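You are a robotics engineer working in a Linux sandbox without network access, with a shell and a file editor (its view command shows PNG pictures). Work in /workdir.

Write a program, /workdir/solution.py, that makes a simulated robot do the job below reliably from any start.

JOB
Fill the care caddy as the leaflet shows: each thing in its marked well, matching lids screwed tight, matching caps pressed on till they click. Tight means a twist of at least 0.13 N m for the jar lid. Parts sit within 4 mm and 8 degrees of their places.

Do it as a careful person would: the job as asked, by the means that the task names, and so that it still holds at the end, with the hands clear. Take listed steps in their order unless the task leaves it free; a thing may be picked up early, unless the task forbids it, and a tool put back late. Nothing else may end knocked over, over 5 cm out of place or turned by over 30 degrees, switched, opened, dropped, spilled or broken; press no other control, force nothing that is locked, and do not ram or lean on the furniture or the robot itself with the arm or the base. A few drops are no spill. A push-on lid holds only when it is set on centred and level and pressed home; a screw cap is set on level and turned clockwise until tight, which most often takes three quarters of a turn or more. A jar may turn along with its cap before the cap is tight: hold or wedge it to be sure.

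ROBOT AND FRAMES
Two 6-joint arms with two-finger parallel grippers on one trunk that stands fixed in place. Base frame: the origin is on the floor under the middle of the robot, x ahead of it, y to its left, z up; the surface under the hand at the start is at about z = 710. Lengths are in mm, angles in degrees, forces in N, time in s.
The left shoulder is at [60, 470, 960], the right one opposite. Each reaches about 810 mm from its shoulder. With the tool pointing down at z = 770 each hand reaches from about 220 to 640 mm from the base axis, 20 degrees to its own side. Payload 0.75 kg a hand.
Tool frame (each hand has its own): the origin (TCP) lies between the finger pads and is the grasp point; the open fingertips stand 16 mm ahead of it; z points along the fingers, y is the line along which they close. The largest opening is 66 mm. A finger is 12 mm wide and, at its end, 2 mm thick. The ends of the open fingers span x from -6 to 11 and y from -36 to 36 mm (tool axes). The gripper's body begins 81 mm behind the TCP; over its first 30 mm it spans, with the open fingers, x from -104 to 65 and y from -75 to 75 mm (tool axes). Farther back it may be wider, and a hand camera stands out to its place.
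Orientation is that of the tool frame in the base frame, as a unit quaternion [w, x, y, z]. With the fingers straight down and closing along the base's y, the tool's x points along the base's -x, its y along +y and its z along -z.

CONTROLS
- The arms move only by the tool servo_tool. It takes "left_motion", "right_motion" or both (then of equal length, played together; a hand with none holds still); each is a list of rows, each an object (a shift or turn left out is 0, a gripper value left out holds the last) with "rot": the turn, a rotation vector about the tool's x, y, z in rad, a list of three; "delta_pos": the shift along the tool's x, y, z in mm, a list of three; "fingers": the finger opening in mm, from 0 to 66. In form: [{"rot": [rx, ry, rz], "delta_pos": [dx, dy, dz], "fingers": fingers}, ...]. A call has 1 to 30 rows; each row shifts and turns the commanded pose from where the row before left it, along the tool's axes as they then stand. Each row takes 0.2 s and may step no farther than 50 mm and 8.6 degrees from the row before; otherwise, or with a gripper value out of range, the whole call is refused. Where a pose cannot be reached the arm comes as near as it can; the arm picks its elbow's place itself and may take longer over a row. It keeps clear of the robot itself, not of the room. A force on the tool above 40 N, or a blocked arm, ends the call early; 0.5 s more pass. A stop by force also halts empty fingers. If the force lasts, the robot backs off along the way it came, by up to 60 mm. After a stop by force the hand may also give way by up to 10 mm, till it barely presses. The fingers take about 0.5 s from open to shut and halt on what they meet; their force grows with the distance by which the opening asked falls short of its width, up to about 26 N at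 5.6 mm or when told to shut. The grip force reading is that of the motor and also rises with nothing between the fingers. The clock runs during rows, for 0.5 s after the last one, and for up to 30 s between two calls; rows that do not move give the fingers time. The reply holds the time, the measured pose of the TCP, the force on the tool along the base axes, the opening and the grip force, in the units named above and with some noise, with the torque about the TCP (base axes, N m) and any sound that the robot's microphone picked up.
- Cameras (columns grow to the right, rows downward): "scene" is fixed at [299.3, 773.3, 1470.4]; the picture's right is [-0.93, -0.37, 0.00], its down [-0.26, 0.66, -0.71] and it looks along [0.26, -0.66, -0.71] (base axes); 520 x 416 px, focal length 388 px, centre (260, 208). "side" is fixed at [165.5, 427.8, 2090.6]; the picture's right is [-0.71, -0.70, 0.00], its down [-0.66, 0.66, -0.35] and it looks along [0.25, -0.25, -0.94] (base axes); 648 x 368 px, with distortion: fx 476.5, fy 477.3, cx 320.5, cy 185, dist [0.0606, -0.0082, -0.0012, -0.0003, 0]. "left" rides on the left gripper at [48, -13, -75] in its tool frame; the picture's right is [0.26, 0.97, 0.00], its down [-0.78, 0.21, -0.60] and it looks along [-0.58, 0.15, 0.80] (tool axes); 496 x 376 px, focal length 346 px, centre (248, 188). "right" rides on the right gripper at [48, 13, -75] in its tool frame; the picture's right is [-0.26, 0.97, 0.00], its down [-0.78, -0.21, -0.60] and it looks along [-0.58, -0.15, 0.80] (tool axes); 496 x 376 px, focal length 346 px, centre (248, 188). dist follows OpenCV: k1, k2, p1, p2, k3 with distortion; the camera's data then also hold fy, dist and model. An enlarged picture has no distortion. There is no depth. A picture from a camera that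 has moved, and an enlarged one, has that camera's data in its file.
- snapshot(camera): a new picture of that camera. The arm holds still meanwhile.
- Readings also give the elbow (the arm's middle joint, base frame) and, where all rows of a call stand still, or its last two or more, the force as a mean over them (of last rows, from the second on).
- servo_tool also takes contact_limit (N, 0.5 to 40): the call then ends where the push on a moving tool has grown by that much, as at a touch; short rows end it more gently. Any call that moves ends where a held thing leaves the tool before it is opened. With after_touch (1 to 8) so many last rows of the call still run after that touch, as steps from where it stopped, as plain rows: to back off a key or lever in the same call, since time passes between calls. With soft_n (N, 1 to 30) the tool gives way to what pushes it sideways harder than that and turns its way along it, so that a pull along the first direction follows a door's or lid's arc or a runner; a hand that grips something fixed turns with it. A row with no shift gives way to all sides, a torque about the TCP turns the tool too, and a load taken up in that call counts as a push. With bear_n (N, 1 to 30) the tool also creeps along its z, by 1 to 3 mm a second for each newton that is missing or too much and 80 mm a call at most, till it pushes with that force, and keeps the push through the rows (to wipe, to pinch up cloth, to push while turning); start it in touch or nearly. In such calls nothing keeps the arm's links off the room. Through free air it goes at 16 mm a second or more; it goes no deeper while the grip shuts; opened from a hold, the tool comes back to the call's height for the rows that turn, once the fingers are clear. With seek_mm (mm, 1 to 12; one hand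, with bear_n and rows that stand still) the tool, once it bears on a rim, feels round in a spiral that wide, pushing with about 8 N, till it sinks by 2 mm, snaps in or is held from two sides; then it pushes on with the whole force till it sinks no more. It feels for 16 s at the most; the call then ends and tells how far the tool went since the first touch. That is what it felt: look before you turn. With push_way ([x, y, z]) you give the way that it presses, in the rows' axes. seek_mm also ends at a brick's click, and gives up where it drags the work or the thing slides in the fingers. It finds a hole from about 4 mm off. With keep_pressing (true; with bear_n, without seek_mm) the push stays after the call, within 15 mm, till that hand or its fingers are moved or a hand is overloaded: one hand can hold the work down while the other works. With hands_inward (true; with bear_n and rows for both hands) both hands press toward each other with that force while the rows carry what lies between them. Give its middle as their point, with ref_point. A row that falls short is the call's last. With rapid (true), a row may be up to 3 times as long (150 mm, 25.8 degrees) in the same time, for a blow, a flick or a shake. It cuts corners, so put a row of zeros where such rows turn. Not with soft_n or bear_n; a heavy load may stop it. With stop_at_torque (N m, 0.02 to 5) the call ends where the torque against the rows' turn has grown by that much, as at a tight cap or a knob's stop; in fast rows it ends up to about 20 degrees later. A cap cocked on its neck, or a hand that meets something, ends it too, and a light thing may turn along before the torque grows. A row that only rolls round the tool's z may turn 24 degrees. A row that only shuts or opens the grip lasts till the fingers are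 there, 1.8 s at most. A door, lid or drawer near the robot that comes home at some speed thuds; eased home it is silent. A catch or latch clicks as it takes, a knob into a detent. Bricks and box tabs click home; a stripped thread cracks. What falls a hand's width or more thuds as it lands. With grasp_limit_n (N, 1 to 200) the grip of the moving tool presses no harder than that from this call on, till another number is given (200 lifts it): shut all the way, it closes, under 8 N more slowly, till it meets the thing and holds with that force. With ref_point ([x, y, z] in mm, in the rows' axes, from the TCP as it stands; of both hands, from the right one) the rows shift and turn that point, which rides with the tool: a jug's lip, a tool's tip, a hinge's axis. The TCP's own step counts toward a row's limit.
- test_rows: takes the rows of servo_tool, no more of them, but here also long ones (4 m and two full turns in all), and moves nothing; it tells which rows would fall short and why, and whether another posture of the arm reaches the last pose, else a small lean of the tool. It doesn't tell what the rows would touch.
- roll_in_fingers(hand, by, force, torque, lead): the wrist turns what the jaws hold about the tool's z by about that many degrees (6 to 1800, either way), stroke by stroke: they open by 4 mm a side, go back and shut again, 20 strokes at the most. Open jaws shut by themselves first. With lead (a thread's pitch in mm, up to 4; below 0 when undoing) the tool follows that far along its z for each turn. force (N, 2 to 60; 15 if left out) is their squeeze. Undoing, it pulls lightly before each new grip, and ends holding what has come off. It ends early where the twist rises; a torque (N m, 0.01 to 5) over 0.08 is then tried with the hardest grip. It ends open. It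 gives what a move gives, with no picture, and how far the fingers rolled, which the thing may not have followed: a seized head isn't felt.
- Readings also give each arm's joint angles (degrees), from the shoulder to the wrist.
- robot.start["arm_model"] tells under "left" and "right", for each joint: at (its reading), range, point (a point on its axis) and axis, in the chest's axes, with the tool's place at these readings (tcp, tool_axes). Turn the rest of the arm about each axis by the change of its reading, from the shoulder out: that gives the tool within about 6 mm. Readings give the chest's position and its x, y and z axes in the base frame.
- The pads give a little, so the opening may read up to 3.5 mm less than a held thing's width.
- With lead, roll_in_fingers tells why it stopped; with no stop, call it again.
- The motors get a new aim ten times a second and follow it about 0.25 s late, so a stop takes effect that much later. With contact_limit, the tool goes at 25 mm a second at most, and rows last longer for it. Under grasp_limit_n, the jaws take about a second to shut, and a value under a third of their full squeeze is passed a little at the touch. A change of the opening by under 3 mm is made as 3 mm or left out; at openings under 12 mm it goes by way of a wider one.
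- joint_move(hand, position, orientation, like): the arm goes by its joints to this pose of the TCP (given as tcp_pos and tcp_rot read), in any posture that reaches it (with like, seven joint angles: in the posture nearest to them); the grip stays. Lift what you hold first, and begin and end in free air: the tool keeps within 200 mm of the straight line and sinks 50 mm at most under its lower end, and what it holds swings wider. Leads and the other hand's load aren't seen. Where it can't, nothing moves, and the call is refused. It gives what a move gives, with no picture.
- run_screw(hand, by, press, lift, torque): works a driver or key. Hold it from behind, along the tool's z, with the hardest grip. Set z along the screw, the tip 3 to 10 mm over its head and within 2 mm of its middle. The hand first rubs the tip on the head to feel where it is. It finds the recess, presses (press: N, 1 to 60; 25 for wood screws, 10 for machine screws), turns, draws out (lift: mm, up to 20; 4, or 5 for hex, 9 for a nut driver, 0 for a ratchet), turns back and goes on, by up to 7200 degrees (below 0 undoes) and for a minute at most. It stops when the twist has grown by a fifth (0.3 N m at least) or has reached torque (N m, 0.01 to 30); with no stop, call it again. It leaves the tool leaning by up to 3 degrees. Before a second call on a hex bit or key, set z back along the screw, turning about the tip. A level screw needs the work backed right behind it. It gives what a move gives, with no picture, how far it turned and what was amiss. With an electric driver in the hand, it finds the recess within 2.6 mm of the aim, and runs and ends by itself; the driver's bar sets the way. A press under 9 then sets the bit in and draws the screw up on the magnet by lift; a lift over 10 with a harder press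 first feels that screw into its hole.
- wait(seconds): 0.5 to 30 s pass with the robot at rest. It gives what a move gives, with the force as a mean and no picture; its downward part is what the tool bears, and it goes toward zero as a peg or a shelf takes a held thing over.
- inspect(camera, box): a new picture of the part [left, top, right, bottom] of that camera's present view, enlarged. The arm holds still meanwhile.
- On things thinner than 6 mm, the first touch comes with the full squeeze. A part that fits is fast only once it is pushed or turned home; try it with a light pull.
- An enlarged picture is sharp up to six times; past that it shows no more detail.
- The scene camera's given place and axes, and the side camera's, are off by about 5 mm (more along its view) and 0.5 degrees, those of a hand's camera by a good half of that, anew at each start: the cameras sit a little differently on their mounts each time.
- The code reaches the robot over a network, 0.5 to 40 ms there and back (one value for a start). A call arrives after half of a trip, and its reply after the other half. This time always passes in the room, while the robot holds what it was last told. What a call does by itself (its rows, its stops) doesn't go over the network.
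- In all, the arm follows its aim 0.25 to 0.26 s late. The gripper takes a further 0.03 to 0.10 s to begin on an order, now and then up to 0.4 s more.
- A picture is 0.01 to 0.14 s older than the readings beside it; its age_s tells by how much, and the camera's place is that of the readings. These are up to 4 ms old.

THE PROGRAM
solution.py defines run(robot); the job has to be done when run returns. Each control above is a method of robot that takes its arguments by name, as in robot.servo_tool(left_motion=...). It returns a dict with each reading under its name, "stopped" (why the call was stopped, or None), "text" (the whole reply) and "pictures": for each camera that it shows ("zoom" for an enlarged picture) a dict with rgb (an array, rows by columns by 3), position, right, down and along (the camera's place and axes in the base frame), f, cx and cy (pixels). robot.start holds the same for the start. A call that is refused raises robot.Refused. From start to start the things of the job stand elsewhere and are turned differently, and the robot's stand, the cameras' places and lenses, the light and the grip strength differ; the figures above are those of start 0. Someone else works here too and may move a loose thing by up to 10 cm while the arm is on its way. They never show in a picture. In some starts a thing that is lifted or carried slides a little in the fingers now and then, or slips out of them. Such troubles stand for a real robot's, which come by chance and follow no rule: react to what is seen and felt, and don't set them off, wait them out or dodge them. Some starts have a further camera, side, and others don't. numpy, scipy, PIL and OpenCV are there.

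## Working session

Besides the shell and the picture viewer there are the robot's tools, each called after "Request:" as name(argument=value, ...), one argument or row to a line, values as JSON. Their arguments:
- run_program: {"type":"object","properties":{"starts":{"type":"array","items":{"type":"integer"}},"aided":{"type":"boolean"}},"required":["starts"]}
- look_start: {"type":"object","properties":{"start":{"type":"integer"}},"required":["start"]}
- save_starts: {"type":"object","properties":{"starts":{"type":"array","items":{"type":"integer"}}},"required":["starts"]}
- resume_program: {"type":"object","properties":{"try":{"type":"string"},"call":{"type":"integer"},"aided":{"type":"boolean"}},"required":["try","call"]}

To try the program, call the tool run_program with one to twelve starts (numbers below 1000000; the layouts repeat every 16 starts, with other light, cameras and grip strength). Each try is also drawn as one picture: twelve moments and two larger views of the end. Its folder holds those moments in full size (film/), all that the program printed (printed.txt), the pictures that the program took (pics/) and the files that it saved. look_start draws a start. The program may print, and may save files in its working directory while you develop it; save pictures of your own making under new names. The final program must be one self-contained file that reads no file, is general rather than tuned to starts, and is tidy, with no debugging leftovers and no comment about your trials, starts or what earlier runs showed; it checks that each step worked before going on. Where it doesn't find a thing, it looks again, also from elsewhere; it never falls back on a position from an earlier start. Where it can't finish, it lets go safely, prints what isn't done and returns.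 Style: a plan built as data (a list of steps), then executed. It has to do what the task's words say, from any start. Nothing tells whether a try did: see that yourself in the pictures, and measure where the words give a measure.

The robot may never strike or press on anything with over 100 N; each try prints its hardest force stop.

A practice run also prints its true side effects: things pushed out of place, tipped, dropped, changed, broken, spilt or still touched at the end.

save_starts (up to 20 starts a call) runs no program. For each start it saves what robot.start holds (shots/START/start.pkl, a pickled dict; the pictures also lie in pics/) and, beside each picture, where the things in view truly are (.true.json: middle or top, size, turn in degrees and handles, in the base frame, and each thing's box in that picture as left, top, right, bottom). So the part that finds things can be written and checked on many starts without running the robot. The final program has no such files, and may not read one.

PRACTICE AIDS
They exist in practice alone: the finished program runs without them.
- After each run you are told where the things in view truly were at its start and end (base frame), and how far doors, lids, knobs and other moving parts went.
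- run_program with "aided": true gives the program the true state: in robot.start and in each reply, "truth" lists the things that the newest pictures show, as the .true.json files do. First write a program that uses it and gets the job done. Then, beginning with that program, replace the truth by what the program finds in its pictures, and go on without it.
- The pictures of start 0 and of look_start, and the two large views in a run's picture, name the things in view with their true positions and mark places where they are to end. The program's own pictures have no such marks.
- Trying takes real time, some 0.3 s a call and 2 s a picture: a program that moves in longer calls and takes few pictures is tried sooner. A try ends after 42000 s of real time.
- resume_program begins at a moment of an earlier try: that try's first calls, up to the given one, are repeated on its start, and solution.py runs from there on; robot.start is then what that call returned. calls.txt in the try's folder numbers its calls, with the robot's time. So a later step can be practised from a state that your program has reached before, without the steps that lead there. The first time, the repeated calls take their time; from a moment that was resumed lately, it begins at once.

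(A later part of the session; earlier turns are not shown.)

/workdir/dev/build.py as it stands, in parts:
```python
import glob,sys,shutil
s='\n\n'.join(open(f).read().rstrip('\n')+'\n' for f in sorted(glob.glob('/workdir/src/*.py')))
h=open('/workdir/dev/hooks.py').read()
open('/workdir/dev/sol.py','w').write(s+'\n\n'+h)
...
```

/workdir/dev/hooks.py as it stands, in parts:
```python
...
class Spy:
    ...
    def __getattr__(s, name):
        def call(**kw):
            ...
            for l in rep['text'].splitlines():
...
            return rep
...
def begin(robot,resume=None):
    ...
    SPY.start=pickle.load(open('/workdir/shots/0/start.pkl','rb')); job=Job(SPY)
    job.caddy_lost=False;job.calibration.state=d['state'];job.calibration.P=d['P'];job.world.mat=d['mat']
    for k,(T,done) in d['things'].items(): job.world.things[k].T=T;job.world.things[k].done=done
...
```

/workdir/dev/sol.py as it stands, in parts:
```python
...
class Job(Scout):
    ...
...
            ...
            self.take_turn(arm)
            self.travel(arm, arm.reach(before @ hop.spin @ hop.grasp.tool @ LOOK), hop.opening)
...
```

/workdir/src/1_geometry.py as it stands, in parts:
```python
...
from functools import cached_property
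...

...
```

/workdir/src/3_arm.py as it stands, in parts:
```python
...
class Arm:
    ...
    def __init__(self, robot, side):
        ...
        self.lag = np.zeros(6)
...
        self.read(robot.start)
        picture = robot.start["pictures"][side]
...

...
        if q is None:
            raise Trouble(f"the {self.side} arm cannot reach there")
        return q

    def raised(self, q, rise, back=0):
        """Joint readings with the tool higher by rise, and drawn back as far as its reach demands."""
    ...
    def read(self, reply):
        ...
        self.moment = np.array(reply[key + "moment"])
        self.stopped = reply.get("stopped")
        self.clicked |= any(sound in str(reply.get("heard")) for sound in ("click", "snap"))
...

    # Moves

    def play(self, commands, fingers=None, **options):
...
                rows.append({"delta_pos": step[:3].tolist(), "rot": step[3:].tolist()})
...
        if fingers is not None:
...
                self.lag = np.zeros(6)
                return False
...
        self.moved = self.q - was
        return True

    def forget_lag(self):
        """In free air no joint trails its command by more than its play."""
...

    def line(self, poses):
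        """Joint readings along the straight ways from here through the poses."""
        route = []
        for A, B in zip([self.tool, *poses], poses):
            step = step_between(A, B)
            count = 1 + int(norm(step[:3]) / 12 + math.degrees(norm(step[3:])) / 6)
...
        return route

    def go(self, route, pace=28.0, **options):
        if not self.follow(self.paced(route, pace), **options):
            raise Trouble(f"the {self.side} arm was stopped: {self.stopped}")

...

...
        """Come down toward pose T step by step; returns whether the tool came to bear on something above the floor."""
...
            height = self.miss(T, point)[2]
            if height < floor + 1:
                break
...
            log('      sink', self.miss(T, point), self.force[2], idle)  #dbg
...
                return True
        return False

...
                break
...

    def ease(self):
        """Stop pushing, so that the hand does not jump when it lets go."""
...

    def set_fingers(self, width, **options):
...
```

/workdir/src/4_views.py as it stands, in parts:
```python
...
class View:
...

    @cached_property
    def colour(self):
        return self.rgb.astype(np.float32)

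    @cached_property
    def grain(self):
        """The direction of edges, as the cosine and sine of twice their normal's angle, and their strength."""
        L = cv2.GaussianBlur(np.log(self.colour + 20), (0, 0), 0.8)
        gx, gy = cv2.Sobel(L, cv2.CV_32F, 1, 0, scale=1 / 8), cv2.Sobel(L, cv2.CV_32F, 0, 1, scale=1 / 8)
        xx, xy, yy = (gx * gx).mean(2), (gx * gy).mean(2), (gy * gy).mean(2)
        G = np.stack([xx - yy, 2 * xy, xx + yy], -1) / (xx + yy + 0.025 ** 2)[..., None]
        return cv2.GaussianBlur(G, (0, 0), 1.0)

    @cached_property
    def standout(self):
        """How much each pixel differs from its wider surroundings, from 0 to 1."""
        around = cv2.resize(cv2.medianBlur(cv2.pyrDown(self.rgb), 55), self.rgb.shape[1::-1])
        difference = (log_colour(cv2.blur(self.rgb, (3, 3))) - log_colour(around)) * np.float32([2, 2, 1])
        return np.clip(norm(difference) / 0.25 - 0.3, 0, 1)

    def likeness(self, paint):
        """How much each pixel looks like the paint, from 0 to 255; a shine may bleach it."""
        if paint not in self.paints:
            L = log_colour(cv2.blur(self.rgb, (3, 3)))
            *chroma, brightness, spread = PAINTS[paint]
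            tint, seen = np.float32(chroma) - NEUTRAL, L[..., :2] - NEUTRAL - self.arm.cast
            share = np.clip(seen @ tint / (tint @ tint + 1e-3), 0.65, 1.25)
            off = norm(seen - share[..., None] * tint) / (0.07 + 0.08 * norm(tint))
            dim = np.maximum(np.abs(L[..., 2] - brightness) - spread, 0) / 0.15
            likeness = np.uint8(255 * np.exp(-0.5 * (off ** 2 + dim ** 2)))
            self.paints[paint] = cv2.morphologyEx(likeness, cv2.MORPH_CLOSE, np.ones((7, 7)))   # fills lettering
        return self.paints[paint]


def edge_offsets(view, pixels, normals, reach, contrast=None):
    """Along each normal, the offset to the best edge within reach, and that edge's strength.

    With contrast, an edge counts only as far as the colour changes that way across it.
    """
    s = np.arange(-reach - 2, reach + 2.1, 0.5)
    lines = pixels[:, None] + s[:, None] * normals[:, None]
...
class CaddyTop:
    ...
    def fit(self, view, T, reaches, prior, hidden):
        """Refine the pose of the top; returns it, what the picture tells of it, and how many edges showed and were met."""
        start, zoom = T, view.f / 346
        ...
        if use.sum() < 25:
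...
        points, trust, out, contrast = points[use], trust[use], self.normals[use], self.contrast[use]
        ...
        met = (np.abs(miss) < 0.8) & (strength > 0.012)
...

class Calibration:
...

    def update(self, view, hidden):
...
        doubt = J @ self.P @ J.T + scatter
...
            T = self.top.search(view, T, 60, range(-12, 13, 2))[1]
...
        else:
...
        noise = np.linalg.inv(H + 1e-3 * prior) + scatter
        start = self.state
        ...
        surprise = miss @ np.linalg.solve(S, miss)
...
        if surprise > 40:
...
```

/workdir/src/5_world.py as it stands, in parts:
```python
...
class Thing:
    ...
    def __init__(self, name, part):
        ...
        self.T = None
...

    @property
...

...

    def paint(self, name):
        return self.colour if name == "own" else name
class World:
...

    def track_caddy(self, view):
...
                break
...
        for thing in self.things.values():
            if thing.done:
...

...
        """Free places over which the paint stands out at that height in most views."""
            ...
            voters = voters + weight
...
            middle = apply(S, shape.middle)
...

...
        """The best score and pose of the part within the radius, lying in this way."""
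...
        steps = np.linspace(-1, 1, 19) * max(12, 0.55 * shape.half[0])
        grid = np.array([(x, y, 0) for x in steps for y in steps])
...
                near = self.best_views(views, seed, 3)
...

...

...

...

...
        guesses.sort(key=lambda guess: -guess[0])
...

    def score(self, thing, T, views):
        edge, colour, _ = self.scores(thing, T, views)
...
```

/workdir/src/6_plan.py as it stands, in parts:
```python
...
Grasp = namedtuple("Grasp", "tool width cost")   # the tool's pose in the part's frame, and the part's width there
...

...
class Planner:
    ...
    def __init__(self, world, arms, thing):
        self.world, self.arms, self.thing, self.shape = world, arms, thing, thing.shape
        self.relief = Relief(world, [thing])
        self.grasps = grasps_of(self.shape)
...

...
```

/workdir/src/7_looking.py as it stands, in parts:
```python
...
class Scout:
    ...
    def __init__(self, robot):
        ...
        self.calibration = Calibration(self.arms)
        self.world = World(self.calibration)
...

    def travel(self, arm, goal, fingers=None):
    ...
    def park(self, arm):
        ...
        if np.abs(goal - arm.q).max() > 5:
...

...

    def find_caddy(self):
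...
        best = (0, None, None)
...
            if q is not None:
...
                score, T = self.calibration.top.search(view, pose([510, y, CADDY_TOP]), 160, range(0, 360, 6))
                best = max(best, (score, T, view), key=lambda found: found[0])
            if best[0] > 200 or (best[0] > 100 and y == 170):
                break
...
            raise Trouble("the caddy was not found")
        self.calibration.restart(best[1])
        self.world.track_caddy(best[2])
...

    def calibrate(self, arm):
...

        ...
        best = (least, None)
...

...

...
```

```bash
cd /workdir; grep -v "travel\|find\|SAVE" runs/018_start0/log.txt | sed 's/lag \[[^]]*\]//' | cut -c1-220; python3 dev/mont.py v/m.png 5 .7 runs/018_start0/d/*.jpg
```

```text
[670 0] hop green cap left lean 10.0 open 51.0 True [586.41 171.11 798.  ]
[674 882] check green cap 0.54 [0.68 0.8 ] [-0.05 -0.1   0.21 -0.06  0.1  -0.01]
[676 884] at grasp [0.71 0.86 0.78] 4.3
[677 885] at grasp [-0.03  1.23  0.26] 4.2
[678 886] at grasp [ 0.14  1.22 -0.56] 3.7
[679 887] at grasp [ 0.21  0.22 -0.31] 4.1
[681 889] closed 29.9 31 25.7 [ 2.03 -0.84 -0.27]
[683 890] grip 0.48 [0.64 0.75] foot [-1.71 -0.07  0.23] turn [ 0.01 -0.35 -0.  ] w 29.9
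[687 897] grip 0.56 [0.78 0.72] foot [-0.05  0.04  0.08] turn [-0.02 -0.    0.  ] w 29.9
[687 897] caddy False [ 0.84 53.  ] [515.18  43.8  -90.55]
[688 898]    over off [-0.71  0.43 33.17] rot [ 0.39  0.25 -0.36] F [-6.6  3.6  2.3] M [0.06 0.07 0.07]  w 29.9
[689 899]       sink [-0.28  0.38 27.17] 1.1 2.3
[690 900]       sink [ 0.17  0.15 23.18] 1.0 2.3
[691 900]       sink [ 1.95 -1.53 19.87] 1.5 2.3
[692 901]       sink [-1.1  -0.03 10.77] 0.1 2.3
[693 902]       sink [-0.64 -0.09 10.38] 0.6 2.3
[694 902]       sink [ 0.61 -0.21  9.4 ] 2.6 2.3
[695 903]       sink [ 2.43 -1.26  9.09] 4.3 2.3
[696 904]       sink [-0.02  0.29  3.09] 3.1 2.3
[697 904]       sink [ 0.72 -0.14  1.8 ] 4.9 2.3
[698 905]       sink [ 1.21 -0.42  1.61] 8.6 2.3
[698 905]    on off [ 1.21 -0.42  1.61] rot [-0.49 -0.61  0.05] F [-10.8   6.4   8.6] M [ 0.01  0.   -0.1 ]  w 29.9
[699 906]    press off [ 1.51 -0.43  1.61] rot [-0.48 -0.6   0.06] F [-1.   0.1 10. ] M [ 0.12  0.21 -0.12]  w 29.9 [] ['stopped', 'text', 'truth', 'pictures']
[700 907]    press off [ 1.18 -0.23  1.5 ] rot [-0.27 -0.59  0.26] F [-8.9  4.9  9.4] M [-0.06  0.02 -0.09]  w 29.9 [] 
[701 908]    press off [ 1.17 -0.24  1.41] rot [-0.23 -0.52  0.31] F [-11.7   5.9  10. ] M [ 0.01 -0.07  0.05]  w 29.9 [] 
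[702 908]    press off [ 1.38 -0.43  1.41] rot [-0.27 -0.58  0.25] F [-1.4  1.5 13.2] M [0.14 0.18 0.02]  w 29.9 [] 
[703 909]    press off [ 1.75 -0.6   1.12] rot [-0.39 -0.77  0.25] F [ 5.3 -3.3 15.7] M [0.06 0.02 0.  ]  w 29.9 [] 
[704 910]    press off [ 1.49 -0.7   1.13] rot [-0.43 -0.88 -0.06] F [ 8.  -4.2 15.7] M [0.12 0.11 0.1 ]  w 29.6 [] 
[705 910]    press off [ 1.03 -0.47  1.19] rot [-0.38 -0.71 -0.05] F [ 0.4 -0.7 14.4] M [ 0.   -0.12  0.02]  w 29.6 [] 
[706 911]    press off [ 0.76 -0.34  1.1 ] rot [-0.3  -0.31  0.03] F [-8.   4.2 16.7] M [-0.01 -0.18  0.06]  w 29.6 [] 
[707 912]    press off [ 0.88 -0.46  1.09] rot [-0.33 -0.36  0.03] F [ 5.1 -2.2 18.2] M [0.09 0.07 0.07]  w 29.6 [] 
[708 912]    press off [ 1.25 -0.71 -0.28] rot [-0.47 -0.57  0.04] F [ 7.2 -5.3 20.8] M [0.13 0.07 0.03]  w 29.9 ['heard: snap'] 
[709 913]    press off [ 1.08 -0.43 -0.9 ] rot [-0.47 -0.57  0.05] F [-1.1  0.6 19.5] M [-0.11 -0.12 -0.03]  w 29.6 [] 
[710 914]    press off [ 0.99 -0.34 -1.  ] rot [-0.45 -0.55  0.05] F [ 1.3 -1.  21.5] M [-0.01  0.11 -0.01]  w 29.6 [] 
[711 915]    press off [ 0.59  0.06 -3.11] rot [-0.01 -0.58 -0.16] F [-7.2  4.2 19.8] M [-0.08 -0.08 -0.13]  w 29.9 [] 
[712 915]    press off [-0.54  0.3  -6.71] rot [ 0.09 -0.22 -0.16] F [-4.5  3.3 20. ] M [ 0.08 -0.04  0.03]  w 29.6 [] 
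[713 916]    press off [-0.24  0.3  -6.99] rot [ 0.1  -0.23 -0.15] F [-10.6   7.   21.4] M [ 0.13 -0.01  0.02]  w 29.3 [] 
[714 917]    press off [ 0.27  0.19 -7.29] rot [ 0.03 -0.33 -0.1 ] F [-7.9  4.  23.7] M [0.19 0.14 0.02]  w 29.3 [] 
```

```bash
cd /workdir
python3 - <<'E'
def sub(p,*pairs):
    p='/workdir/src/'+p;s=open(p).read()
    for a,b in pairs:
        if isinstance(a,tuple):
            i=s.index(a[0]);j=s.index(a[1],i) if a[1] else len(s);s=s[:i]+b+s[j:]
        else:
            assert a in s,a;s=s.replace(a,b)
    open(p,'w').write(s)
sub('3_arm.py',
(("    def play(self","    def forget_lag"),'''    def play(self, commands, fingers=None, **options):
        """Lead the commanded joints through these values, a row or more each; the fingers move halfway."""
        was, rows, ends = self.q, [], []
        for before, after in zip([self.q + self.lag, *commands], commands):
            step = step_between(self.chain(before)[0], self.chain(after)[0])
            marks = np.linspace(before, after, 2 + int(max(norm(step[:3]) / 40, math.degrees(norm(step[3:])) / 7.5)))
            for A, B in zip(marks, marks[1:]):
                step = step_between(self.chain(A)[0], self.chain(B)[0])
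                rows.append({"delta_pos": step[:3].tolist(), "rot": step[3:].tolist()})
                ends.append(B)
        if fingers is not None:
            rows[(len(rows) - 1) // 2]["fingers"] = float(np.clip(fingers, 0, OPEN))
        for first in range(0, len(rows), 30):
            self.read(self.robot.servo_tool(**{self.side + "_motion": rows[first:first + 30]}, **options))
            if self.stopped:
                self.lag = np.zeros(6)
                return False
            self.lag = ends[first:first + 30][-1] - self.q
        self.moved = self.q - was
        return True

'''),
("        self.reply = reply\n","        self.stopped = reply.get(\"stopped\")\n        self.clicked |= any(sound in str(reply.get(\"heard\")) for sound in (\"click\", \"snap\"))\n        self.reply = reply  #dbg\n"),
("{self.reply['stopped']}","{self.stopped}"),
("        self.load, self.grip = None, None   # the part in the fingers, and its pose in the tool frame\n",
 "        self.load, self.grip, self.hop = None, None, None   # the part held, its pose in the tool frame, its errand\n        self.clicked = False\n"),
(("    def sink(self","    def ease("),'''    def sink(self, T, point, floor, push=3.5):
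        """Come down toward pose T step by step; returns whether the tool came to bear on something above the floor."""
        idle = np.clip(self.force[2], 2.0, 5.0)
        for _ in range(25):
            height = self.miss(T, point)[2]
            if height < floor + 1:
                break
            self.steer(T, point, min(4, height - floor + 1))
            log('      sink', self.miss(T, point), self.force[2], idle)  #dbg
            if self.force[2] > idle + push:
                return True
        return False

    def press(self, T, point, floor, limit):
        """Push down, keeping the point over its place, till it clicks, sinks to the floor or meets the limit."""
        for _ in range(40):
            if self.clicked or self.force[2] > limit or self.miss(T, point)[2] < floor:
                break
            self.steer(T, point, 3)
            log('      press', self.miss(T, point), self.force, self.clicked)  #dbg

'''),
("        self.play([self.q])\n","        self.play([self.q + self.lag / 2, self.q])\n"))

sub('4_views.py',
(("    def update(self, view, hidden):","        noise = np.linalg.inv(H"),'''    def update(self, view, hidden):
        """Use a view of the caddy; returns whether it is where it was thought to be, or None if too little shows."""
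        J, scatter = self.slopes(view.arm, view.q)
        doubt = J @ self.P @ J.T + scatter
        T, spread = self.caddy, math.sqrt(np.trace(doubt[:2, :2]) + 120 ** 2 * doubt[5, 5])
        if spread > 8:
            T = self.top.search(view, T, 60, range(-12, 13, 2))[1]
        if spread > 3:
            prior, reaches, least = np.linalg.inv(9 * doubt), (14, 10, 8, 6, 4, 3, 2, 2), 150 if spread > 8 else 70
        else:
            prior, reaches, least = np.linalg.inv(4 * doubt), (6, 4, 3, 2, 2), 30
        T, H, shown, met = self.top.fit(view, T, reaches, prior, hidden)
        self.last = (shown, met)  #dbg
        if met < max(0.6 * shown, least):
            return None if 0.6 * shown < least else False
'''),
("        self.last = (share, count, surprise)  #dbg","        self.last = (shown, met, surprise)  #dbg"),
("what the picture tells of it, and the share of edges met.","what the picture tells of it, and how many edges showed and were met."),
("return T, np.zeros((6, 6)), 0.0, 0","return T, np.zeros((6, 6)), 0, 0"),
("return T, H, met.mean(), met.sum()","return T, H, len(met), met.sum()"))

sub('5_world.py',
(("    def track_caddy(self","        for thing in self.things.values():"),'''    def track_caddy(self, view):
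        """Update the caddy's place from a view, allowing that it was nudged; what is in it moves along."""
        calibration, doubt = self.calibration, self.calibration.P.copy()
        for shift, turn in ((0, 0), (3, 0.8), (25, 6)):
            calibration.loosen(shift, turn)
            seen = calibration.update(view, lambda points: self.hidden(view, points, [CADDY]))
            if seen is not False:
                break
        if not seen:
            calibration.P = doubt
        log('   caddy', seen, shift, calibration.last, calibration.place)  #dbg
'''),
("        self.views = []   # pictures taken since it last moved\n","        self.near = np.array([450, 70, MAT])   # where to look first when it is lost\n"),
("    def paint(self, name):",'''    def lose(self):
        self.near = self.near if self.T is None else self.middle
        self.T, self.done = None, False

    def paint(self, name):'''),
("    def seeds(self, thing, paint, views, height, around, radius):","    def seeds(self, thing, paint, views, height, around, radius, on_caddy):"),
("        free = self.in_reach(places)\n        for shape, S in self.solids([thing]) + self.furniture()[1:]:","        free = self.in_reach(places) & ((self.level(places) == CADDY_TOP) == on_caddy)\n        for shape, S in self.solids([thing, CADDY]) + self.furniture()[1:]:"),
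("    def search(self, thing, views, around, radius, ways):\n        \"\"\"The best score and pose of the part within the radius, lying in one of these ways.\"\"\"\n        shape, guesses = thing.shape, []",
 "    def search(self, thing, views, around, radius, way, on_caddy=False):\n        \"\"\"The best score and pose of the part within the radius, lying in this way.\"\"\"\n        shape, (rest, period), guesses = thing.shape, way, []"),
("        for (rest, period), (paint, patch) in product(ways, shape.patches.items()):\n            height = apply(shape.lying(rest, (0, 0), MAT - 2), patch)[2]\n            for seed in self.seeds(thing, thing.paint(paint), views, height, around, radius):",
 "        for paint, patch in shape.patches.items():\n            height = apply(shape.lying(rest, (0, 0), CADDY_TOP if on_caddy else MAT - 2), patch)[2]\n            for seed in self.seeds(thing, thing.paint(paint), views, height, around, radius, on_caddy):"),
("    def score(self, thing, T, views):",'''    def refit(self, thing, view):
        """The score and pose of a resting part in a close view, which may show it some way off."""
        T, shape = thing.T, thing.shape
        T = self.fit(thing, T, [view], firmness(T, [4, 4, 1], [1.5, 1.5, 5], pivot=shape.middle))
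        score = self.score(thing, T, [view])
        way = max(shape.rests(), key=lambda way: way[0][2] @ T[2, :3] if not shape.round else -abs(way[0][2, 2] - T[2, 2]))
        other = self.search(thing, [view], thing.middle, 50, way, self.level(thing.middle) == CADDY_TOP)
        return other if other[0] > 1.15 * score else (score, T)

    def fit_held(self, thing, grip, view):
        """The score and pose in the tool frame of a held part, which may have slid or swung between the pads."""
        axes, pad = view.tool[:3, :3], apply(view.tool, PAD)

        def fitted(T, shift, turn):
            prior = firmness(T, [shift, 1, shift], [1.5, turn, 1.5], axes, apply(inverse(T), pad))
            T = self.fit(thing, T, [view], prior, (3, 2, 1.2, 0.8))
            return self.score(thing, T, [view]), inverse(view.tool) @ T

        grid = np.array([(x, 0, z) for x in np.arange(-6, 6.1, 1.5) for z in (-1.5, 0, 1.5)]) @ axes.T
        down, guesses = -(UP - axes[2, 1] * axes[:, 1]), []
        for swing, slid in product(range(-36, 37, 6), (-4, 0, 4, 8, 13, 18)):
            T = shifted(pose(pad, rot(axes[:, 1] * math.radians(swing))) @ pose(-pad) @ view.tool @ grip, slid * down)
            edge, colour, _ = self.scores(thing, T, [view], grid)
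            guesses.append(((edge * colour).max(), shifted(T, grid[np.argmax(edge * colour)])))
        guesses.sort(key=lambda guess: -guess[0])
        kept = fitted(view.tool @ grip, 2, 2)
        other = max((fitted(T, 3, 4) for _, T in guesses[:3]), key=lambda fit: fit[0])
        log('   held', kept[0], other[0], step_between(kept[1], other[1]) * [1, 1, 1, 57, 57, 57])  #dbg
        return other if other[0] > 1.2 * kept[0] else kept

    def score(self, thing, T, views):'''))

sub('6_plan.py',
("Relief(world, [thing, world.things.get(thing.host)])","Relief(world, [thing])"),
('Hop = namedtuple("Hop", "arm grasp start opening target")','Hop = namedtuple("Hop", "arm grasp spin opening stop")   # stop: where the part is set down, or None for its goal'),
(("    def next_hop(self",None),'''    @cached_property
    def placing(self):
        return self.table(self.world.goal(self.thing), (3.5,))[0]

    @cached_property
    def detours(self):
        """The stops, what it costs to set the part down at each with each grasp, and to go on from each."""
        ways = self.shape.rests()
        stops = self.stops(ways[:1] if self.thing.T[2, 2] > 0.7 else ways[:2 if len(ways) == 3 else 3])
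        there = np.array([self.table(S, (7,))[0] + extra for S, extra in stops])
        onward = self.placing
        for _ in range(3):
            remaining = self.HOP_COST + (there + onward).min(1)
            onward = np.minimum(self.placing, (there + remaining[:, None]).min(0))
        return [S for S, _ in stops], there, remaining

    def next_hop(self):
        """The first hop of the cheapest way from where the part is to its goal, or None."""
        picking, spins, openings = self.table(self.thing.T, (10, 6, 3.5))
        targets, total = [None], (picking + self.placing)[None]
        if total.min() > 2 * self.HOP_COST:
            stops, there, remaining = self.detours
            targets, total = targets + stops, np.r_[total, picking + there + remaining[:, None]]
        if np.isinf(total.min()):
            return None
        target, k = np.unravel_index(total.argmin(), total.shape)
        arm, grasp = self.arms[k // len(self.grasps)], self.grasps[k % len(self.grasps)]
        self.total = total.min()  #dbg
        return Hop(arm, grasp, self.shape.spins[spins[k]], openings[k], targets[target])

    def aimed(self, arm, grasp, stop):
        """The cost of setting the part down at the stop or its goal with this grasp, and the best spin for that."""
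        cost, spin, _ = self.costs(arm, self.world.goal(self.thing) if stop is None else stop, [grasp], (3.5,))
        return cost[0], self.shape.spins[spin[0]]

    def best_stop(self, arm, grasp):
        """The best place for setting the part down with a grasp that was not planned."""
        stops, _, remaining = self.detours
        costs = [self.aimed(arm, grasp, stop)[0] + min(rest, 99) for stop, rest in zip(stops, remaining)]
        if np.isinf(min(costs)):
            raise Trouble("there is no place to set it down")
        return stops[np.argmin(costs)]

    def stroke(self, arm, grasp):
        """The angles of the longest clockwise stroke through which this grasp can turn a lid on its jar."""
        angles, T = np.arange(0, 720, 5), shifted(self.world.goal(self.thing), 2 * UP)
        tools = np.array([T @ pose(R=rot_z(-angle)) @ grasp.tool for angle in angles])
        q, room = arm.joints_for(tools)
        above = arm.joints_for(tools @ LOOK)
        good = (room > 6) & (above[1] > 2) & (np.abs(above[0] - q).max(1) < 45) & (np.abs(q[:, 3]) < 75)
        good &= self.relief.clearance(tools, hand_points(grasp.width + 10)) >= 4
        good[1:] &= np.abs(np.diff(q, axis=0)).max(1) < 15
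        run = max(np.split(angles, np.flatnonzero(~good)), key=len)[1:]
        spare = max(len(run) - 49, 0) // 2
        return run[spare:len(run) - spare]

    def best_stroke(self):
        """The arm, grasp and angles with which a lid is best turned further."""
        def worth(arm, grasp, angles):
            return min(len(angles), 30) - 0.4 * abs(lean_of(grasp.tool)) - 10 * grasp.cost

        grasps = [grasp for grasp in self.grasps if -15 < lean_of(grasp.tool) < 55 and grasp.tool[2, 1] == 0]
        options = [(arm, grasp, self.stroke(arm, grasp)) for arm in self.arms for grasp in grasps]
        options = [option for option in options if len(option[2]) > 6]
        if not options:
            raise Trouble("no hand can turn it")
        return max(options, key=lambda option: worth(*option))
'''))
sub('7_looking.py',
(("    def find(self, thing",None),'''    def find(self, thing, views, around, radius, least, anywhere=False):
        """Search the views for the part, lying in any way; returns whether it was found."""
        best = (least, None)
        for on_caddy, (rank, way) in product((False, True)[:1 + anywhere], enumerate(thing.shape.rests())):
            score, T = self.world.search(thing, views, around, radius, way, on_caddy)
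            best = max(best, (score - 0.02 * rank, T), key=lambda found: found[0])
            if best[0] > 0.3 and not anywhere:
                break
        thing.T = best[1]
        log('find', thing.name, round(best[0], 2), None if thing.T is None else thing.middle, None if thing.T is None else thing.T[2, :3])  #dbg
        if thing.T is not None and anywhere: draw(self, thing, thing.T, self.world.best_views(views, thing.middle, 1)[0], 'found')  #dbg
        return thing.T is not None

    def look_for(self, thing):
        """Look anew for a part that is lost: first around its last place, then everywhere."""
        place, views = np.r_[thing.near[:2], MAT], []
        arm = min(self.arms, key=lambda arm: norm(place - arm.shoulder))
        for swing in (-25, 25, 0):
            q = next(self.viewpoints(arm, place, (400, 360, 320), range(-15, 45, 5), (swing, swing / 2, 0)), None)
            if q is not None:
                views.append(self.look_from(arm, q))
                self.watch_caddy(views[-1])
                if len(views) > 1 and self.find(thing, views, place, 140, 0.22, True):
                    return
        for arm in self.arms:
            views += self.survey(arm)
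        if not self.find(thing, views, (450, 70), (260, 620), 0.12, True):
            raise Trouble("it is nowhere to be seen")

    def watch_caddy(self, view):
        if self.world.track_caddy(view) is False:
            self.caddy_lost = True
'''),
("        self.world = World(self.calibration)\n","        self.world = World(self.calibration)\n        self.caddy_lost = True\n"),
(("    def find_caddy(self):","    def calibrate("),'''    def find_caddy(self):
        """Search for the caddy from above, with a hand that is free."""
        best = (0, None, None)
        free = [arm for arm in self.arms if not arm.load]
        for arm, y in product(free, (50, -70, 170)):
            q = next(self.viewpoints(arm, [500, y, CADDY_TOP], [350], range(-20, 50, 5), [0]), None)
            if q is not None:
                view = self.look_from(arm, q)
                score, T = self.calibration.top.search(view, pose([510, y, CADDY_TOP]), 160, range(0, 360, 6))
                best = max(best, (score, T, view), key=lambda found: found[0])
            if best[0] > 200 or (best[0] > 100 and y == 170):
                break
        if best[0] < 60:
            raise Trouble("the caddy was not found")
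        self.calibration.restart(best[1])
        self.world.track_caddy(best[2])
        self.caddy_lost = False

'''),
("self.travel(arm, goal, OPEN)","self.travel(arm, goal, None if arm.load else OPEN)"))
E
cat > src/8_job.py <<'E'
# ---------------------------------------------------------------- handling the parts

TRIES_OFF = [(0, 0, 0), (0, 0, 0), (1.8, 0, 0), (-1.8, 0, 0), (0, 1.8, 0), (0, -1.8, 0)]   # aims at a well, in turn
THREAD_PITCH, THREAD_RISE, TIGHT = 4.0, 7.0, 0.2   # a loose lid stands that much higher; twist in N m


class Job(Scout):
    """The steps of the work, and the handling that they share."""

    # Taking and moving

    def approach(self, thing):
        """Bring a hand before the part, till what it sees there bears out the grasp; returns the hop."""
        for _ in range(5):
            if self.caddy_lost:
                self.find_caddy()
            if thing.T is None:
                self.look_for(thing)
            hop = Planner(self.world, self.arms, thing).next_hop()
            if hop is None:
                raise Trouble("no hand can take it there")
            arm, before = hop.arm, thing.T
            log('hop', thing.name, arm.side, 'lean', lean_of(before @ hop.spin @ hop.grasp.tool), 'open', hop.opening, None if hop.stop is None else hop.stop[:3, 3])  #dbg
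            self.take_turn(arm)
            self.travel(arm, arm.solve(before @ hop.spin @ hop.grasp.tool @ LOOK), hop.opening)
            if self.still_there(thing, self.look(arm)):
                change = step_between(before @ hop.spin @ hop.grasp.tool, thing.T @ hop.spin @ hop.grasp.tool)
                if norm(change[:3]) < 5 and math.degrees(norm(change[3:])) < 6:
                    return hop
        raise Trouble("it was never where it had been seen")

    def still_there(self, thing, view):
        """Refit a resting part to a close view, or else count it as lost."""
        self.watch_caddy(view)
        score, T = self.world.refit(thing, view)
        T = min(T @ thing.shape.spins, key=lambda like: norm((like - thing.T)[:3, :3].ravel()))
        log('check', thing.name, score, self.world.score(thing, T, [view]) * 0 + np.array(self.world.last), (T - thing.T)[:3, 3], np.degrees(rot_vector(T[:3, :3] @ thing.T[:3, :3].T)))  #dbg
        draw(self, thing, T, view, 'check')  #dbg
        if score < 0.16:
            thing.lose()
            return False
        thing.T = T
        return True

    def close_on(self, arm, tool, width, opening):
        """From before a grasp, go in and shut the fingers on something of that width."""
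        arm.slide([tool @ BACK, tool @ pose(-14 * UP)])
        for back in (9, 5, 2, 0):
            aim = tool @ pose(-back * UP)
            arm.steer(aim, PAD, arm.miss(aim, PAD)[2])
            if arm.force[2] > 12:
                break
        log('at grasp', arm.miss(tool, PAD), arm.force[2])  #dbg
        if norm(arm.miss(tool, PAD)) > 5.5:
            self.let_go(arm, opening)
            raise Trouble("something is in the fingers' way")
        arm.set_fingers(0)
        arm.rest()
        log('closed', arm.width, width, arm.squeeze, arm.miss(tool, PAD))  #dbg
        if not -4.5 < arm.width - width < 2:
            self.let_go(arm, opening)
            raise Trouble("the fingers missed it")

    def pick(self, thing):
        """Take the part up; returns the arm that holds it."""
        hop = self.approach(thing)
        arm, T = hop.arm, thing.T @ hop.spin
        self.close_on(arm, T @ hop.grasp.tool, hop.grasp.width, hop.opening)
        grip, planned = inverse(arm.tool) @ T, inverse(hop.grasp.tool)
        grip[1, 3] = planned[1, 3]   # the fingers centre it
        arm.load, arm.grip, arm.hop = thing, grip, hop
        self.check_grip(arm)
        self.lift(arm, 40)
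        return arm

    def check_grip(self, arm):
        """Look at how the part sits in the hand; returns the view."""
        view = self.look(arm)
        if arm.width < arm.hop.grasp.width - 8:
            raise Trouble("it has slipped out")
        score, grip = self.world.fit_held(arm.load, arm.grip, view)
        log('grip', score, 'foot', (grip - arm.grip)[:3, 3], 'turn', np.degrees(rot_vector(grip[:3, :3] @ arm.grip[:3, :3].T)), 'w', arm.width)  #dbg
        draw(self, arm.load, view.tool @ grip, view, 'grip')  #dbg
        arm.grip, arm.load.T = grip, view.tool @ grip
        return view

    @staticmethod
    def lift(arm, height):
        arm.go([arm.raised(arm.q, rise) for rise in np.linspace(0, height, 5)[1:]], 12)

    def let_go(self, arm, opening):
        arm.ease()
        if arm.load:
            arm.load.T, arm.load = arm.tool @ arm.grip, None
        arm.set_fingers(opening)
        arm.forget_lag()
        arm.slide([arm.tool @ BACK, arm.tool @ LOOK])

    def carry(self, arm, give_up=False):
        """Bring the held part over its goal or, if the grasp does not serve for that, over a free spot.

        Returns the pose in which it is to be set down, and whether that is its goal.
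        """
        thing, (_, grasp, _, _, stop) = arm.load, arm.hop
        for _ in range(4):
            if self.caddy_lost:
                self.find_caddy()
            planner = Planner(self.world, self.arms, thing)
            slip = step_between(grasp.tool, inverse(arm.grip))
            if norm(slip[:3]) > 3.5 or math.degrees(norm(slip[3:])) > 4:
                grasp = grasp._replace(tool=inverse(arm.grip))
            if give_up or np.isinf(planner.aimed(arm, grasp, stop)[0]):
                stop = planner.best_stop(arm, grasp)
            spin = planner.aimed(arm, grasp, stop)[1]
            if thing.shape is LID and stop is None:
                spin = next((pose(R=rot_z(-angle)) for angle in planner.stroke(arm, grasp)), spin)
            aim = (self.world.goal(thing) if stop is None else stop) @ spin
            self.take_turn(arm)
            self.travel(arm, arm.line([shifted(aim @ grasp.tool, 45 * UP)], False)[-1])
            grip = arm.grip
            self.calibration.loosen(0.4, 0.1)
            self.watch_caddy(self.check_grip(arm))
            slip = step_between(grip, arm.grip)
            if not self.caddy_lost and norm(slip[:3]) < 4 and math.degrees(norm(slip[3:])) < 4:
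                return (self.world.goal(thing) if stop is None else stop) @ spin, stop is None
        raise Trouble("it keeps shifting in the fingers")

    def set_down(self, arm, T):
        thing, tool, foot = arm.load, T @ inverse(arm.grip), apply(arm.grip, arm.load.shape.middle)
        arm.slide([shifted(tool, 14 * UP)])
        arm.sink(tool, foot, -10, 2.5)
        trace('set down', arm, T)  #dbg
        self.let_go(arm, arm.hop.grasp.width + 14)
        thing.T = shifted(T, (thing.middle - apply(T, thing.shape.middle)) * [1, 1, 0])
        self.still_there(thing, self.look(arm))

    def bring(self, thing):
        """Take the part over its goal, by way of free spots where need be; returns the arm and the goal."""
        for _ in range(7):
            arm = next((arm for arm in self.arms if arm.load is thing), None) or self.pick(thing)
            T, arrived = self.carry(arm)
            if arrived:
                return arm, T
            self.set_down(arm, T)
        raise Trouble("it did not get there")

    def lower(self, arm, T, rim, home):
        """Lower the held part past a rim at that height over pose T, till it rests no higher than home."""
        for offset in TRIES_OFF:
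            tool, foot = shifted(T, offset) @ inverse(arm.grip), arm.grip[:3, 3]
            arm.slide([shifted(tool, (rim + 14) * UP)])
            for push in (3.5, 3.0):
                if arm.sink(tool, foot, -8, push) and arm.miss(tool, foot)[2] > home:
                    arm.steer(tool, foot, 0)
                if arm.miss(tool, foot)[2] <= home:
                    trace('lowered', arm, T)  #dbg
                    return
            trace('stuck', arm, T)  #dbg
            spin = inverse(self.world.goal(arm.load)) @ T
            arm.ease()
            arm.slide([shifted(tool, (rim + 22) * UP)])
            self.calibration.loosen(1.5, 0.4)
            self.watch_caddy(self.check_grip(arm))
            T = self.world.goal(arm.load) @ spin
            if self.caddy_lost or angle_between((arm.tool @ arm.grip)[:3, 2], UP) > 6:
                break
        raise Trouble("it does not go in")

    def release(self, arm, thing):
        """Let the part go at its goal and see that it sits there."""
        self.let_go(arm, arm.width + 9)
        self.calibration.loosen(1.5, 0.4)
        thing.T = self.world.goal(thing)
        view = self.look(arm)
        self.watch_caddy(view)
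        if not self.in_place(thing, [view]):
            thing.lose()
            raise Trouble("it does not sit in its place")

    def in_place(self, thing, views):
        goal = self.world.goal(thing)
        rise = THREAD_RISE / 2 * (thing.shape is LID and not thing.done)
        T = shifted(goal, rise * UP)
        T = self.world.fit(thing, T, views, firmness(T, [2, 2, 1.5 + rise], [2, 2, 2]))
        score = self.world.score(thing, T, views)
        log('in place', thing.name, score, self.world.last, (T - goal)[:3, 3], angle_between(T[:3, 2], UP))  #dbg
        draw(self, thing, T, views[0], 'place')  #dbg
        thing.T = goal
        return score > 0.12 and norm((T - goal)[:3, 3]) < 4 + 2 * rise + 3 * (thing.shape is CAP)

    def push_home(self, arm, thing, limit):
        """Press on the top of a part at its goal with the fingertips; returns how far over its goal it ends."""
        tips = np.array([(x, 0, 16) for x in (-1.5, 9)])
        R = arm.tool[:3, :3]
        tip = tips[np.argmin(tips @ R[2])]
        tool = pose(apply(self.world.goal(thing), thing.shape.height * UP) - R @ tip, R)
        self.travel(arm, arm.line([shifted(tool, 30 * UP)], False)[-1], 8)
        arm.slide([shifted(tool, 16 * UP)])
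        arm.sink(tool, tip, -8)
        arm.press(tool, tip, -7, limit)
        height = arm.miss(tool, tip)[2]
        log('pushed', thing.name, height, arm.force, arm.clicked)  #dbg
        arm.ease()
        self.lift(arm, 40)
        return height

    # The kinds of step

    def seat(self, thing):
        """Put a part into its well."""
        arm, T = self.bring(thing)
        self.lower(arm, T, WELL_DEPTH, WELL_DEPTH / 2)
        short = (arm.tool @ arm.grip - T)[2, 3] > 3
        self.release(arm, thing)
        arm.clicked = False
        if short and self.push_home(arm, thing, 10) > 4:
            raise Trouble("it is stuck in its well")

    def screw_on(self, lid):
        """Set a lid on its jar and turn it, stroke by stroke, till it twice resists."""
        if not lid.set_on:
            arm, T = self.bring(lid)
            self.lower(arm, T, THREAD_RISE + 3, THREAD_RISE + 2)
            spin = -heading((inverse(self.world.goal(lid)) @ T)[:3, 0])
            angles = Planner(self.world, self.arms, lid).stroke(arm, arm.hop.grasp)
            self.turn(arm, lid, max(np.ptp(angles), 30) if len(angles) else 30, 3)
            self.release(arm, lid)
            lid.set_on = True
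        turned, resisted = 0, False
        while turned < 1000:
            arm, grasp, angles = Planner(self.world, self.arms, lid).best_stroke()
            log('stroke', arm.side, lean_of(grasp.tool), np.ptp(angles))  #dbg
            grasp = pose(2 * UP, rot_z(-angles[0])) @ grasp.tool
            self.take_turn(arm)
            self.travel(arm, arm.line([self.world.goal(lid) @ grasp @ LOOK], False)[-1], 50)
            self.watch_caddy(self.look(arm))
            if self.caddy_lost:
                self.find_caddy()
                continue
            self.close_on(arm, self.world.goal(lid) @ grasp, 38, 50)
            angle, stiff = self.turn(arm, lid, np.ptp(angles), 0)
            self.release(arm, lid)
            if stiff and resisted and angle < 45:
                return
            turned, resisted = turned + angle, stiff
        lid.set_on = False
        raise Trouble("its thread does not take")

    def turn(self, arm, lid, angle, lower):
        """Turn the gripped lid clockwise along its thread; returns how far it went and whether it resisted."""
        start = arm.tool
        axis = (start @ arm.grip if arm.load else self.world.goal(lid))[:3, 3]
        tools = [pose(axis - (lower + THREAD_PITCH * part / 360) * UP, rot_z(-part)) @ pose(-axis) @ start
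                 for part in np.arange(5, angle + 1, 5)]
        route = list(takewhile(lambda q: q is not None, (arm.solve(tool, -2) for tool in tools)))
        arm.follow(arm.paced(route, 8), free=False, stop_at_torque=TIGHT)
        went = (20 - heading((arm.tool[:3, :3] @ start[:3, :3].T)[:, 0])) % 360 - 20
        log('turned', went, 'of', angle, arm.stopped, 'M', arm.moment, 'F', arm.force, 'off', apply(arm.tool @ inverse(start), axis) - axis, arm.width)  #dbg
        return went, bool(arm.stopped)

    def press_on(self, cap):
        """Set a cap on its bottle and press it till it clicks."""
        arm, T = self.bring(cap)
        arm.clicked = False
        self.lower(arm, T, 20, 4.5)
        arm.press(T @ inverse(arm.grip), arm.grip[:3, 3], -3, 16)
        self.release(arm, cap)
        if not arm.clicked:
            self.push_home(arm, cap, 33)
        if not arm.clicked:
            raise Trouble("it did not click")

    # The whole

    def recover(self):
        """After trouble: note what has been dropped, and get the hands out of the clutter."""
        for arm in self.arms:
            arm.rest()
            if arm.load and arm.width < arm.hop.grasp.width - 8:
                arm.load.T = arm.tool @ arm.grip
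                arm.load.lose()
                arm.load = None
            if arm.tool[2, 3] < 850:
                arm.ease()
                if not arm.load and arm.squeeze > 5:
                    arm.set_fingers(arm.width + 10)
                self.lift(arm, 50)

    def attempt(self, step):
        thing = self.world.things[step.part]
        if thing.host and not self.world.things[thing.host].done:
            return
        for _ in range(5):
            try:
                save(self, step.part)  #dbg
                step.action(self, thing)
                thing.done = True
                return
            except Trouble as trouble:
                print(f"{step.part}: {trouble}")
                log('TROUBLE', step.part, trouble)  #dbg
                self.recover()
        for arm in self.arms:
            if arm.load:
                self.set_down(arm, self.carry(arm, give_up=True)[0])

    def work(self, plan):
        for step in plan:
            if not self.world.things[step.part].done:
                self.attempt(step)
        for arm in self.arms:
            self.park(arm)


Step = namedtuple("Step", "action part")
PLAN = [
    *(Step(Job.seat, f"{colour} jar") for colour in ("purple", "teal", "yellow")),
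    *(Step(Job.screw_on, f"{colour} lid") for colour in ("purple", "teal", "yellow")),
    *(Step(Job.seat, f"{kind} brush") for kind in ("soft", "medium", "stiff")),
    Step(Job.seat, "suede eraser"),
    *(Step(Job.seat, f"{colour} dauber") for colour in ("white", "black", "red", "blue")),
    *(Step(Job.seat, f"{kind} bottle") for kind in ("cleaner", "protector", "freshener")),
    *(Step(Job.press_on, f"{colour} cap") for colour in ("green", "orange", "pink")),
]
E
python3 - <<'E'
import re
p='/workdir/src/1_geometry.py';s=open(p).read();s=s.replace("from itertools import product","from itertools import product, takewhile");open(p,'w').write(s)
p='/workdir/src/5_world.py';s=open(p).read();s=s.replace("        self.done = False\n","        self.set_on = self.done = False\n").replace("self.T, self.done = None, False","self.T, self.set_on, self.done = None, False, False");open(p,'w').write(s)
p='/workdir/src/3_arm.py';s=open(p).read()
s=s.replace('''    def line(self, poses):
        """Joint readings along the straight ways from here through the poses."""
        route = []
        for A, B in zip([self.tool, *poses], poses):
            step = step_between(A, B)
            count = 1 + int(norm(step[:3]) / 12 + math.degrees(norm(step[3:])) / 6)
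            route += [self.solve(blend(A, B, k / count), -3) for k in range(1, count + 1)]
        if any(q is None for q in route):
            raise Trouble(f"the {self.side} arm cannot reach there")
        return route
''','''    def line(self, poses):
        """Joint readings along the straight ways from here through the poses."""
        route = []
        for A, B in zip([self.tool, *poses], poses):
            step = step_between(A, B)
            count = 1 + int(norm(step[:3]) / 12 + math.degrees(norm(step[3:])) / 6)
            route += [self.reach(blend(A, B, k / count)) for k in range(1, count + 1)]
        return route
''')
s=s.replace('''    def raised(self''','''    def reach(self, T):
        q = self.solve(T, -4)
        if q is None:
            raise Trouble(f"the {self.side} arm cannot reach there")
        return q

    def raised(self''')
open(p,'w').write(s)
p='/workdir/src/8_job.py';s=open(p).read()
s=re.sub(r"arm\.line\(\[(.*?)\], False\)\[-1\]",r"arm.reach(\1)",s).replace("arm.solve(before @","arm.reach(before @")
s=s.replace("            spin = -heading((inverse(self.world.goal(lid)) @ T)[:3, 0])\n","")
open(p,'w').write(s)
p='/workdir/dev/hooks.py';s=open(p).read()
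s=s.replace("if 'sound' in l or 'click' in l or 'thud' in l or 'crack' in l: log('SOUND',l)","if l.startswith('heard'): log('SOUND',l,rep.get('heard'))")
s=s.replace("job.calibration.state=d['state'];","job.caddy_lost=False;job.calibration.state=d['state'];")
s=s[:s.index("_play=Arm.play")]
open(p,'w').write(s)
E
cat > dev/e9.py <<'E'
def run(robot):
    job=begin(robot,RESUME)
    if not RESUME: job.take_stock()
    job.work(PLAN)
    print('undone',[k for k,t in job.world.things.items() if not t.done])
E
cat > dev/t17.py <<'E'
from off import *
for n in map(int,sys.argv[1:]):
    r,arms,cal,views=load(n);w=World(cal);F,w.mat=pickle.load(open(f'found{n}.pkl','rb'))
    for k,T in F.items(): w.things[k].T=T
    out=[];t0=time.time();hops=0
    for name,t in w.things.items():
        goal=w.goal(t);d=[];tot=0
        for i in range(6):
            p=Planner(w,arms,t);h=p.next_hop()
            if h is None: d.append('NONE');t.T=goal;break
            c,spin=p.aimed(h.arm,h.grasp,h.stop);hops+=1;T=(goal if h.stop is None else h.stop)@spin;S=t.T@h.spin
            if i==0: tot=p.total
            d.append(f"{h.arm.side[0]}{lean_of(S@h.grasp.tool):.0f}"+('' if abs(lean_of(S@h.grasp.tool)-lean_of(T@h.grasp.tool))<3 else f">{lean_of(T@h.grasp.tool):.0f}")+('' if h.opening-h.grasp.width>15 else f'g{(h.opening-h.grasp.width)/2:.0f}'))
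            t.T=T
            if h.stop is None: break
        if t.shape is LID:
            try: a,g,an=p.best_stroke();d.append(f'({np.ptp(np.r_[p.stroke(h.arm,h.grasp),[] if len(p.stroke(h.arm,h.grasp)) else [0]]) if h else 0:.0f} {a.side[0]}{lean_of(g.tool):.0f}:{np.ptp(an)})')
            except Trouble: d.append('NOSTROKE')
        out.append(f"{name[:2]}{name.split()[-1][0]}:{','.join(d)}"+(f'[{tot:.0f}]' if tot>6*len(d)+2 else ''))
    print(n,hops,f'{time.time()-t0:.0f}s',' '.join(out))
E
python3 dev/build.py dev/e9.py && cd dev && (python3 t17.py 0 1 2 3 4 5 6 7 > /tmp/a.txt 2>&1 & python3 t17.py 8 9 10 11 12 13 14 15 > /tmp/b.txt 2>&1; wait; cat /tmp/a.txt /tmp/b.txt)
```

```text
1840 lines
0 24 23s puj:r10,l5 tej:r10g6,l5 yej:r-25 pul:l-5,(245 l0:245) tel:r-0,l5,(240 l0:240) yel:r15,(40 l25:135) sob:l5 meb:l-20 stb:l-5>5,r20 sue:r6>0 whd:r40 bld:r30 red:r25 bld:r20 clb:l15 prb:l25 frb:l30 grc:l10 orc:l15 pic:l25
1 27 62s puj:NONE tej:r-40g6[9] yej:r-25 pul:r-5,l-5,l-35g6,(0 l40:35) tel:r-30,(0 l30:100) yel:r15,(30 l0:245) sob:l-5,l-30>60,r-40>50[31] meb:l-40>50,l-40>50[22] stb:l7>0 sue:r10g7 whd:r5 bld:r15 red:r5 bld:r5 clb:l5,r20 prb:l15,r15 frb:l35 grc:l-5,r15 orc:l45 pic:l35
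2 22 15s puj:r-15,l5 tej:r-35 yej:r-3>-15 pul:l-25,(105 l0:245) tel:r-30,(15 l0:240) yel:r10,(85 r20:125) sob:l10 meb:l25>30 stb:l0,r15 sue:r5 whd:r35 bld:r25 red:r20 bld:r20 clb:l15 prb:l25 frb:l-40 grc:l15 orc:l25 pic:l35
3 26 36s puj:r10,l0 tej:r5,l5 yej:l21>15 pul:r5,l5,(240 l0:240) tel:r0,l5,(240 l0:245) yel:r15,(0 l15:120) sob:l5 meb:l-16>-20 stb:l-5,r20 sue:r5 whd:r-40g6 bld:r35 red:r25 bld:r25 clb:l25 prb:l25 frb:l-10,l-40>50 grc:l10 orc:l15 pic:l25
4 27 47s puj:r10,l5 tej:r10,l5 yej:l11>0 pul:l-15,(245 l0:240) tel:l-30,(120 l0:245) yel:r0,l5,(240 l0:240) sob:l0 meb:l45>-45,l50>-40[21] stb:l-21>-25 sue:r35 whd:r25,l20 bld:r30g6,l25 red:r15,l-45[15] bld:r40 clb:l15 prb:l25 frb:l15 grc:l-5>10 orc:l10 pic:l15
5 27 42s puj:r10,l10 tej:r10,l10 yej:r25,l5 pul:l0,(245 l0:245) tel:r5,l5,(240 l0:240) yel:r-5>5,l5,(245 l0:245) sob:l-5 meb:l1>5 stb:l-25 sue:r-30 whd:r15,l20 bld:r30,l25 red:r50[8] bld:r40 clb:l15 prb:l20 frb:l15 grc:l10 orc:l5 pic:l15
6 22 15s puj:r10,l5 tej:r-24>-35 yej:r21>15 pul:l-30,(95 l0:240) tel:r-14>-25,(0 l0:245) yel:r10,(95 r20:125) sob:l15 meb:l25>30 stb:l-5,r15 sue:r0 whd:r35 bld:r30 red:r25 bld:r20 clb:l15 prb:l25 frb:l-40 grc:l15 orc:l25 pic:l35
7 22 23s puj:r5,l5 tej:r-26>-35 yej:r10 pul:r5,l5,(240 l0:245) tel:r-12>-25,(10 l0:240) yel:r5,(55 r15:135) sob:l10 meb:l30 stb:l-1>-5,r10 sue:r-0 whd:r30 bld:r25 red:r20 bld:r15 clb:l15 prb:NONE frb:l-40 grc:l15 orc:l25 pic:l35
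8 24 22s puj:r10,l5 tej:r10,l5 yej:r25 pul:l5,(240 l0:245) tel:r-0,l5,(240 l0:245) yel:r-7>-20,(20 l20:135) sob:l0 meb:l-15>-20 stb:l0,r25 sue:r1>10 whd:r45 bld:r40g4 red:r25 bld:r25 clb:l10 prb:l20 frb:l30 grc:l10 orc:l5>20 pic:l25
9 28 57s puj:r5,l5 tej:r10,l5 yej:r20,l0 pul:l20,(240 l0:240) tel:r4>-5,l0,(245 l0:245) yel:r0,l5,(240 l0:245) sob:l-5 meb:l0 stb:l-40>50,r-45>45[19] sue:r20 whd:r15,l15 bld:r30,l20 red:r40 bld:r35 clb:l5 prb:l10 frb:l-5,l-40>50 grc:l5 orc:l5 pic:NONE
10 22 14s puj:r10,l5 tej:r-35g4 yej:r10 pul:l10,(245 l0:245) tel:r-14>-25,(10 l5:155) yel:r10,(105 r20:135) sob:l10 meb:l30 stb:l0,r10 sue:r0 whd:r30 bld:r25 red:r20 bld:r20 clb:l15 prb:l25 frb:l-45 grc:l15 orc:l25 pic:l35
11 24 31s puj:r10g4,l5 tej:r10,l5 yej:r30 pul:l15,(245 l0:245) tel:r0,l5,(240 l0:245) yel:r-20,(5 l10:115) sob:l-0 meb:l-20 stb:l-40>50,r60>-30[19] sue:r5 whd:r45 bld:r35 red:r30 bld:r25 clb:l10 prb:l20 frb:l25 grc:l25 orc:l15 pic:l25
12 22 17s puj:r5g4,l5 tej:r-30g4 yej:r10 pul:l4>15,(240 l0:245) tel:r20,(0 l0:240) yel:r5,(75 r10:125) sob:l10 meb:l-30 stb:l-0,r10 sue:r-0 whd:r30 bld:r25 red:r20 bld:r20 clb:l20 prb:l30 frb:l45 grc:l15 orc:l25 pic:l35
13 20 41s puj:r15,l5 tej:r5,l10 yej:l19>25 pul:l15,(240 l0:245) tel:r0,l5,(150 l5:150) yel:r-30,(0 l25:90) sob:l15 meb:NONE stb:NONE sue:r-10>-20 whd:NONE bld:r50[8] red:r40 bld:r35 clb:l25 prb:l30 frb:l45 grc:l2>20 orc:l25 pic:l40
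14 23 27s puj:NONE tej:r10,l5 yej:l10 pul:r5,l5,(245 l0:245) tel:r0,l5,(240 l0:245) yel:r15,(15 l20:135) sob:l5 meb:l-15 stb:l-5,r20 sue:r-7>-15 whd:r40 bld:r30 red:r25 bld:r20 clb:l15 prb:l20 frb:l25 grc:l10 orc:l15 pic:l25
15 24 25s puj:r0 tej:r10 yej:r10 pul:r-0,(240 r0:240) tel:r-0,(245 r0:245) yel:r0,(245 r0:245) sob:l0,r10 meb:l-3>-10,r10 stb:l-1>-5,r20 sue:r9>15 whd:r20 bld:r25 red:r35 bld:r40[8] clb:l10 prb:l15 frb:l-10,l-40>50 grc:l15 orc:l10 pic:l20
```

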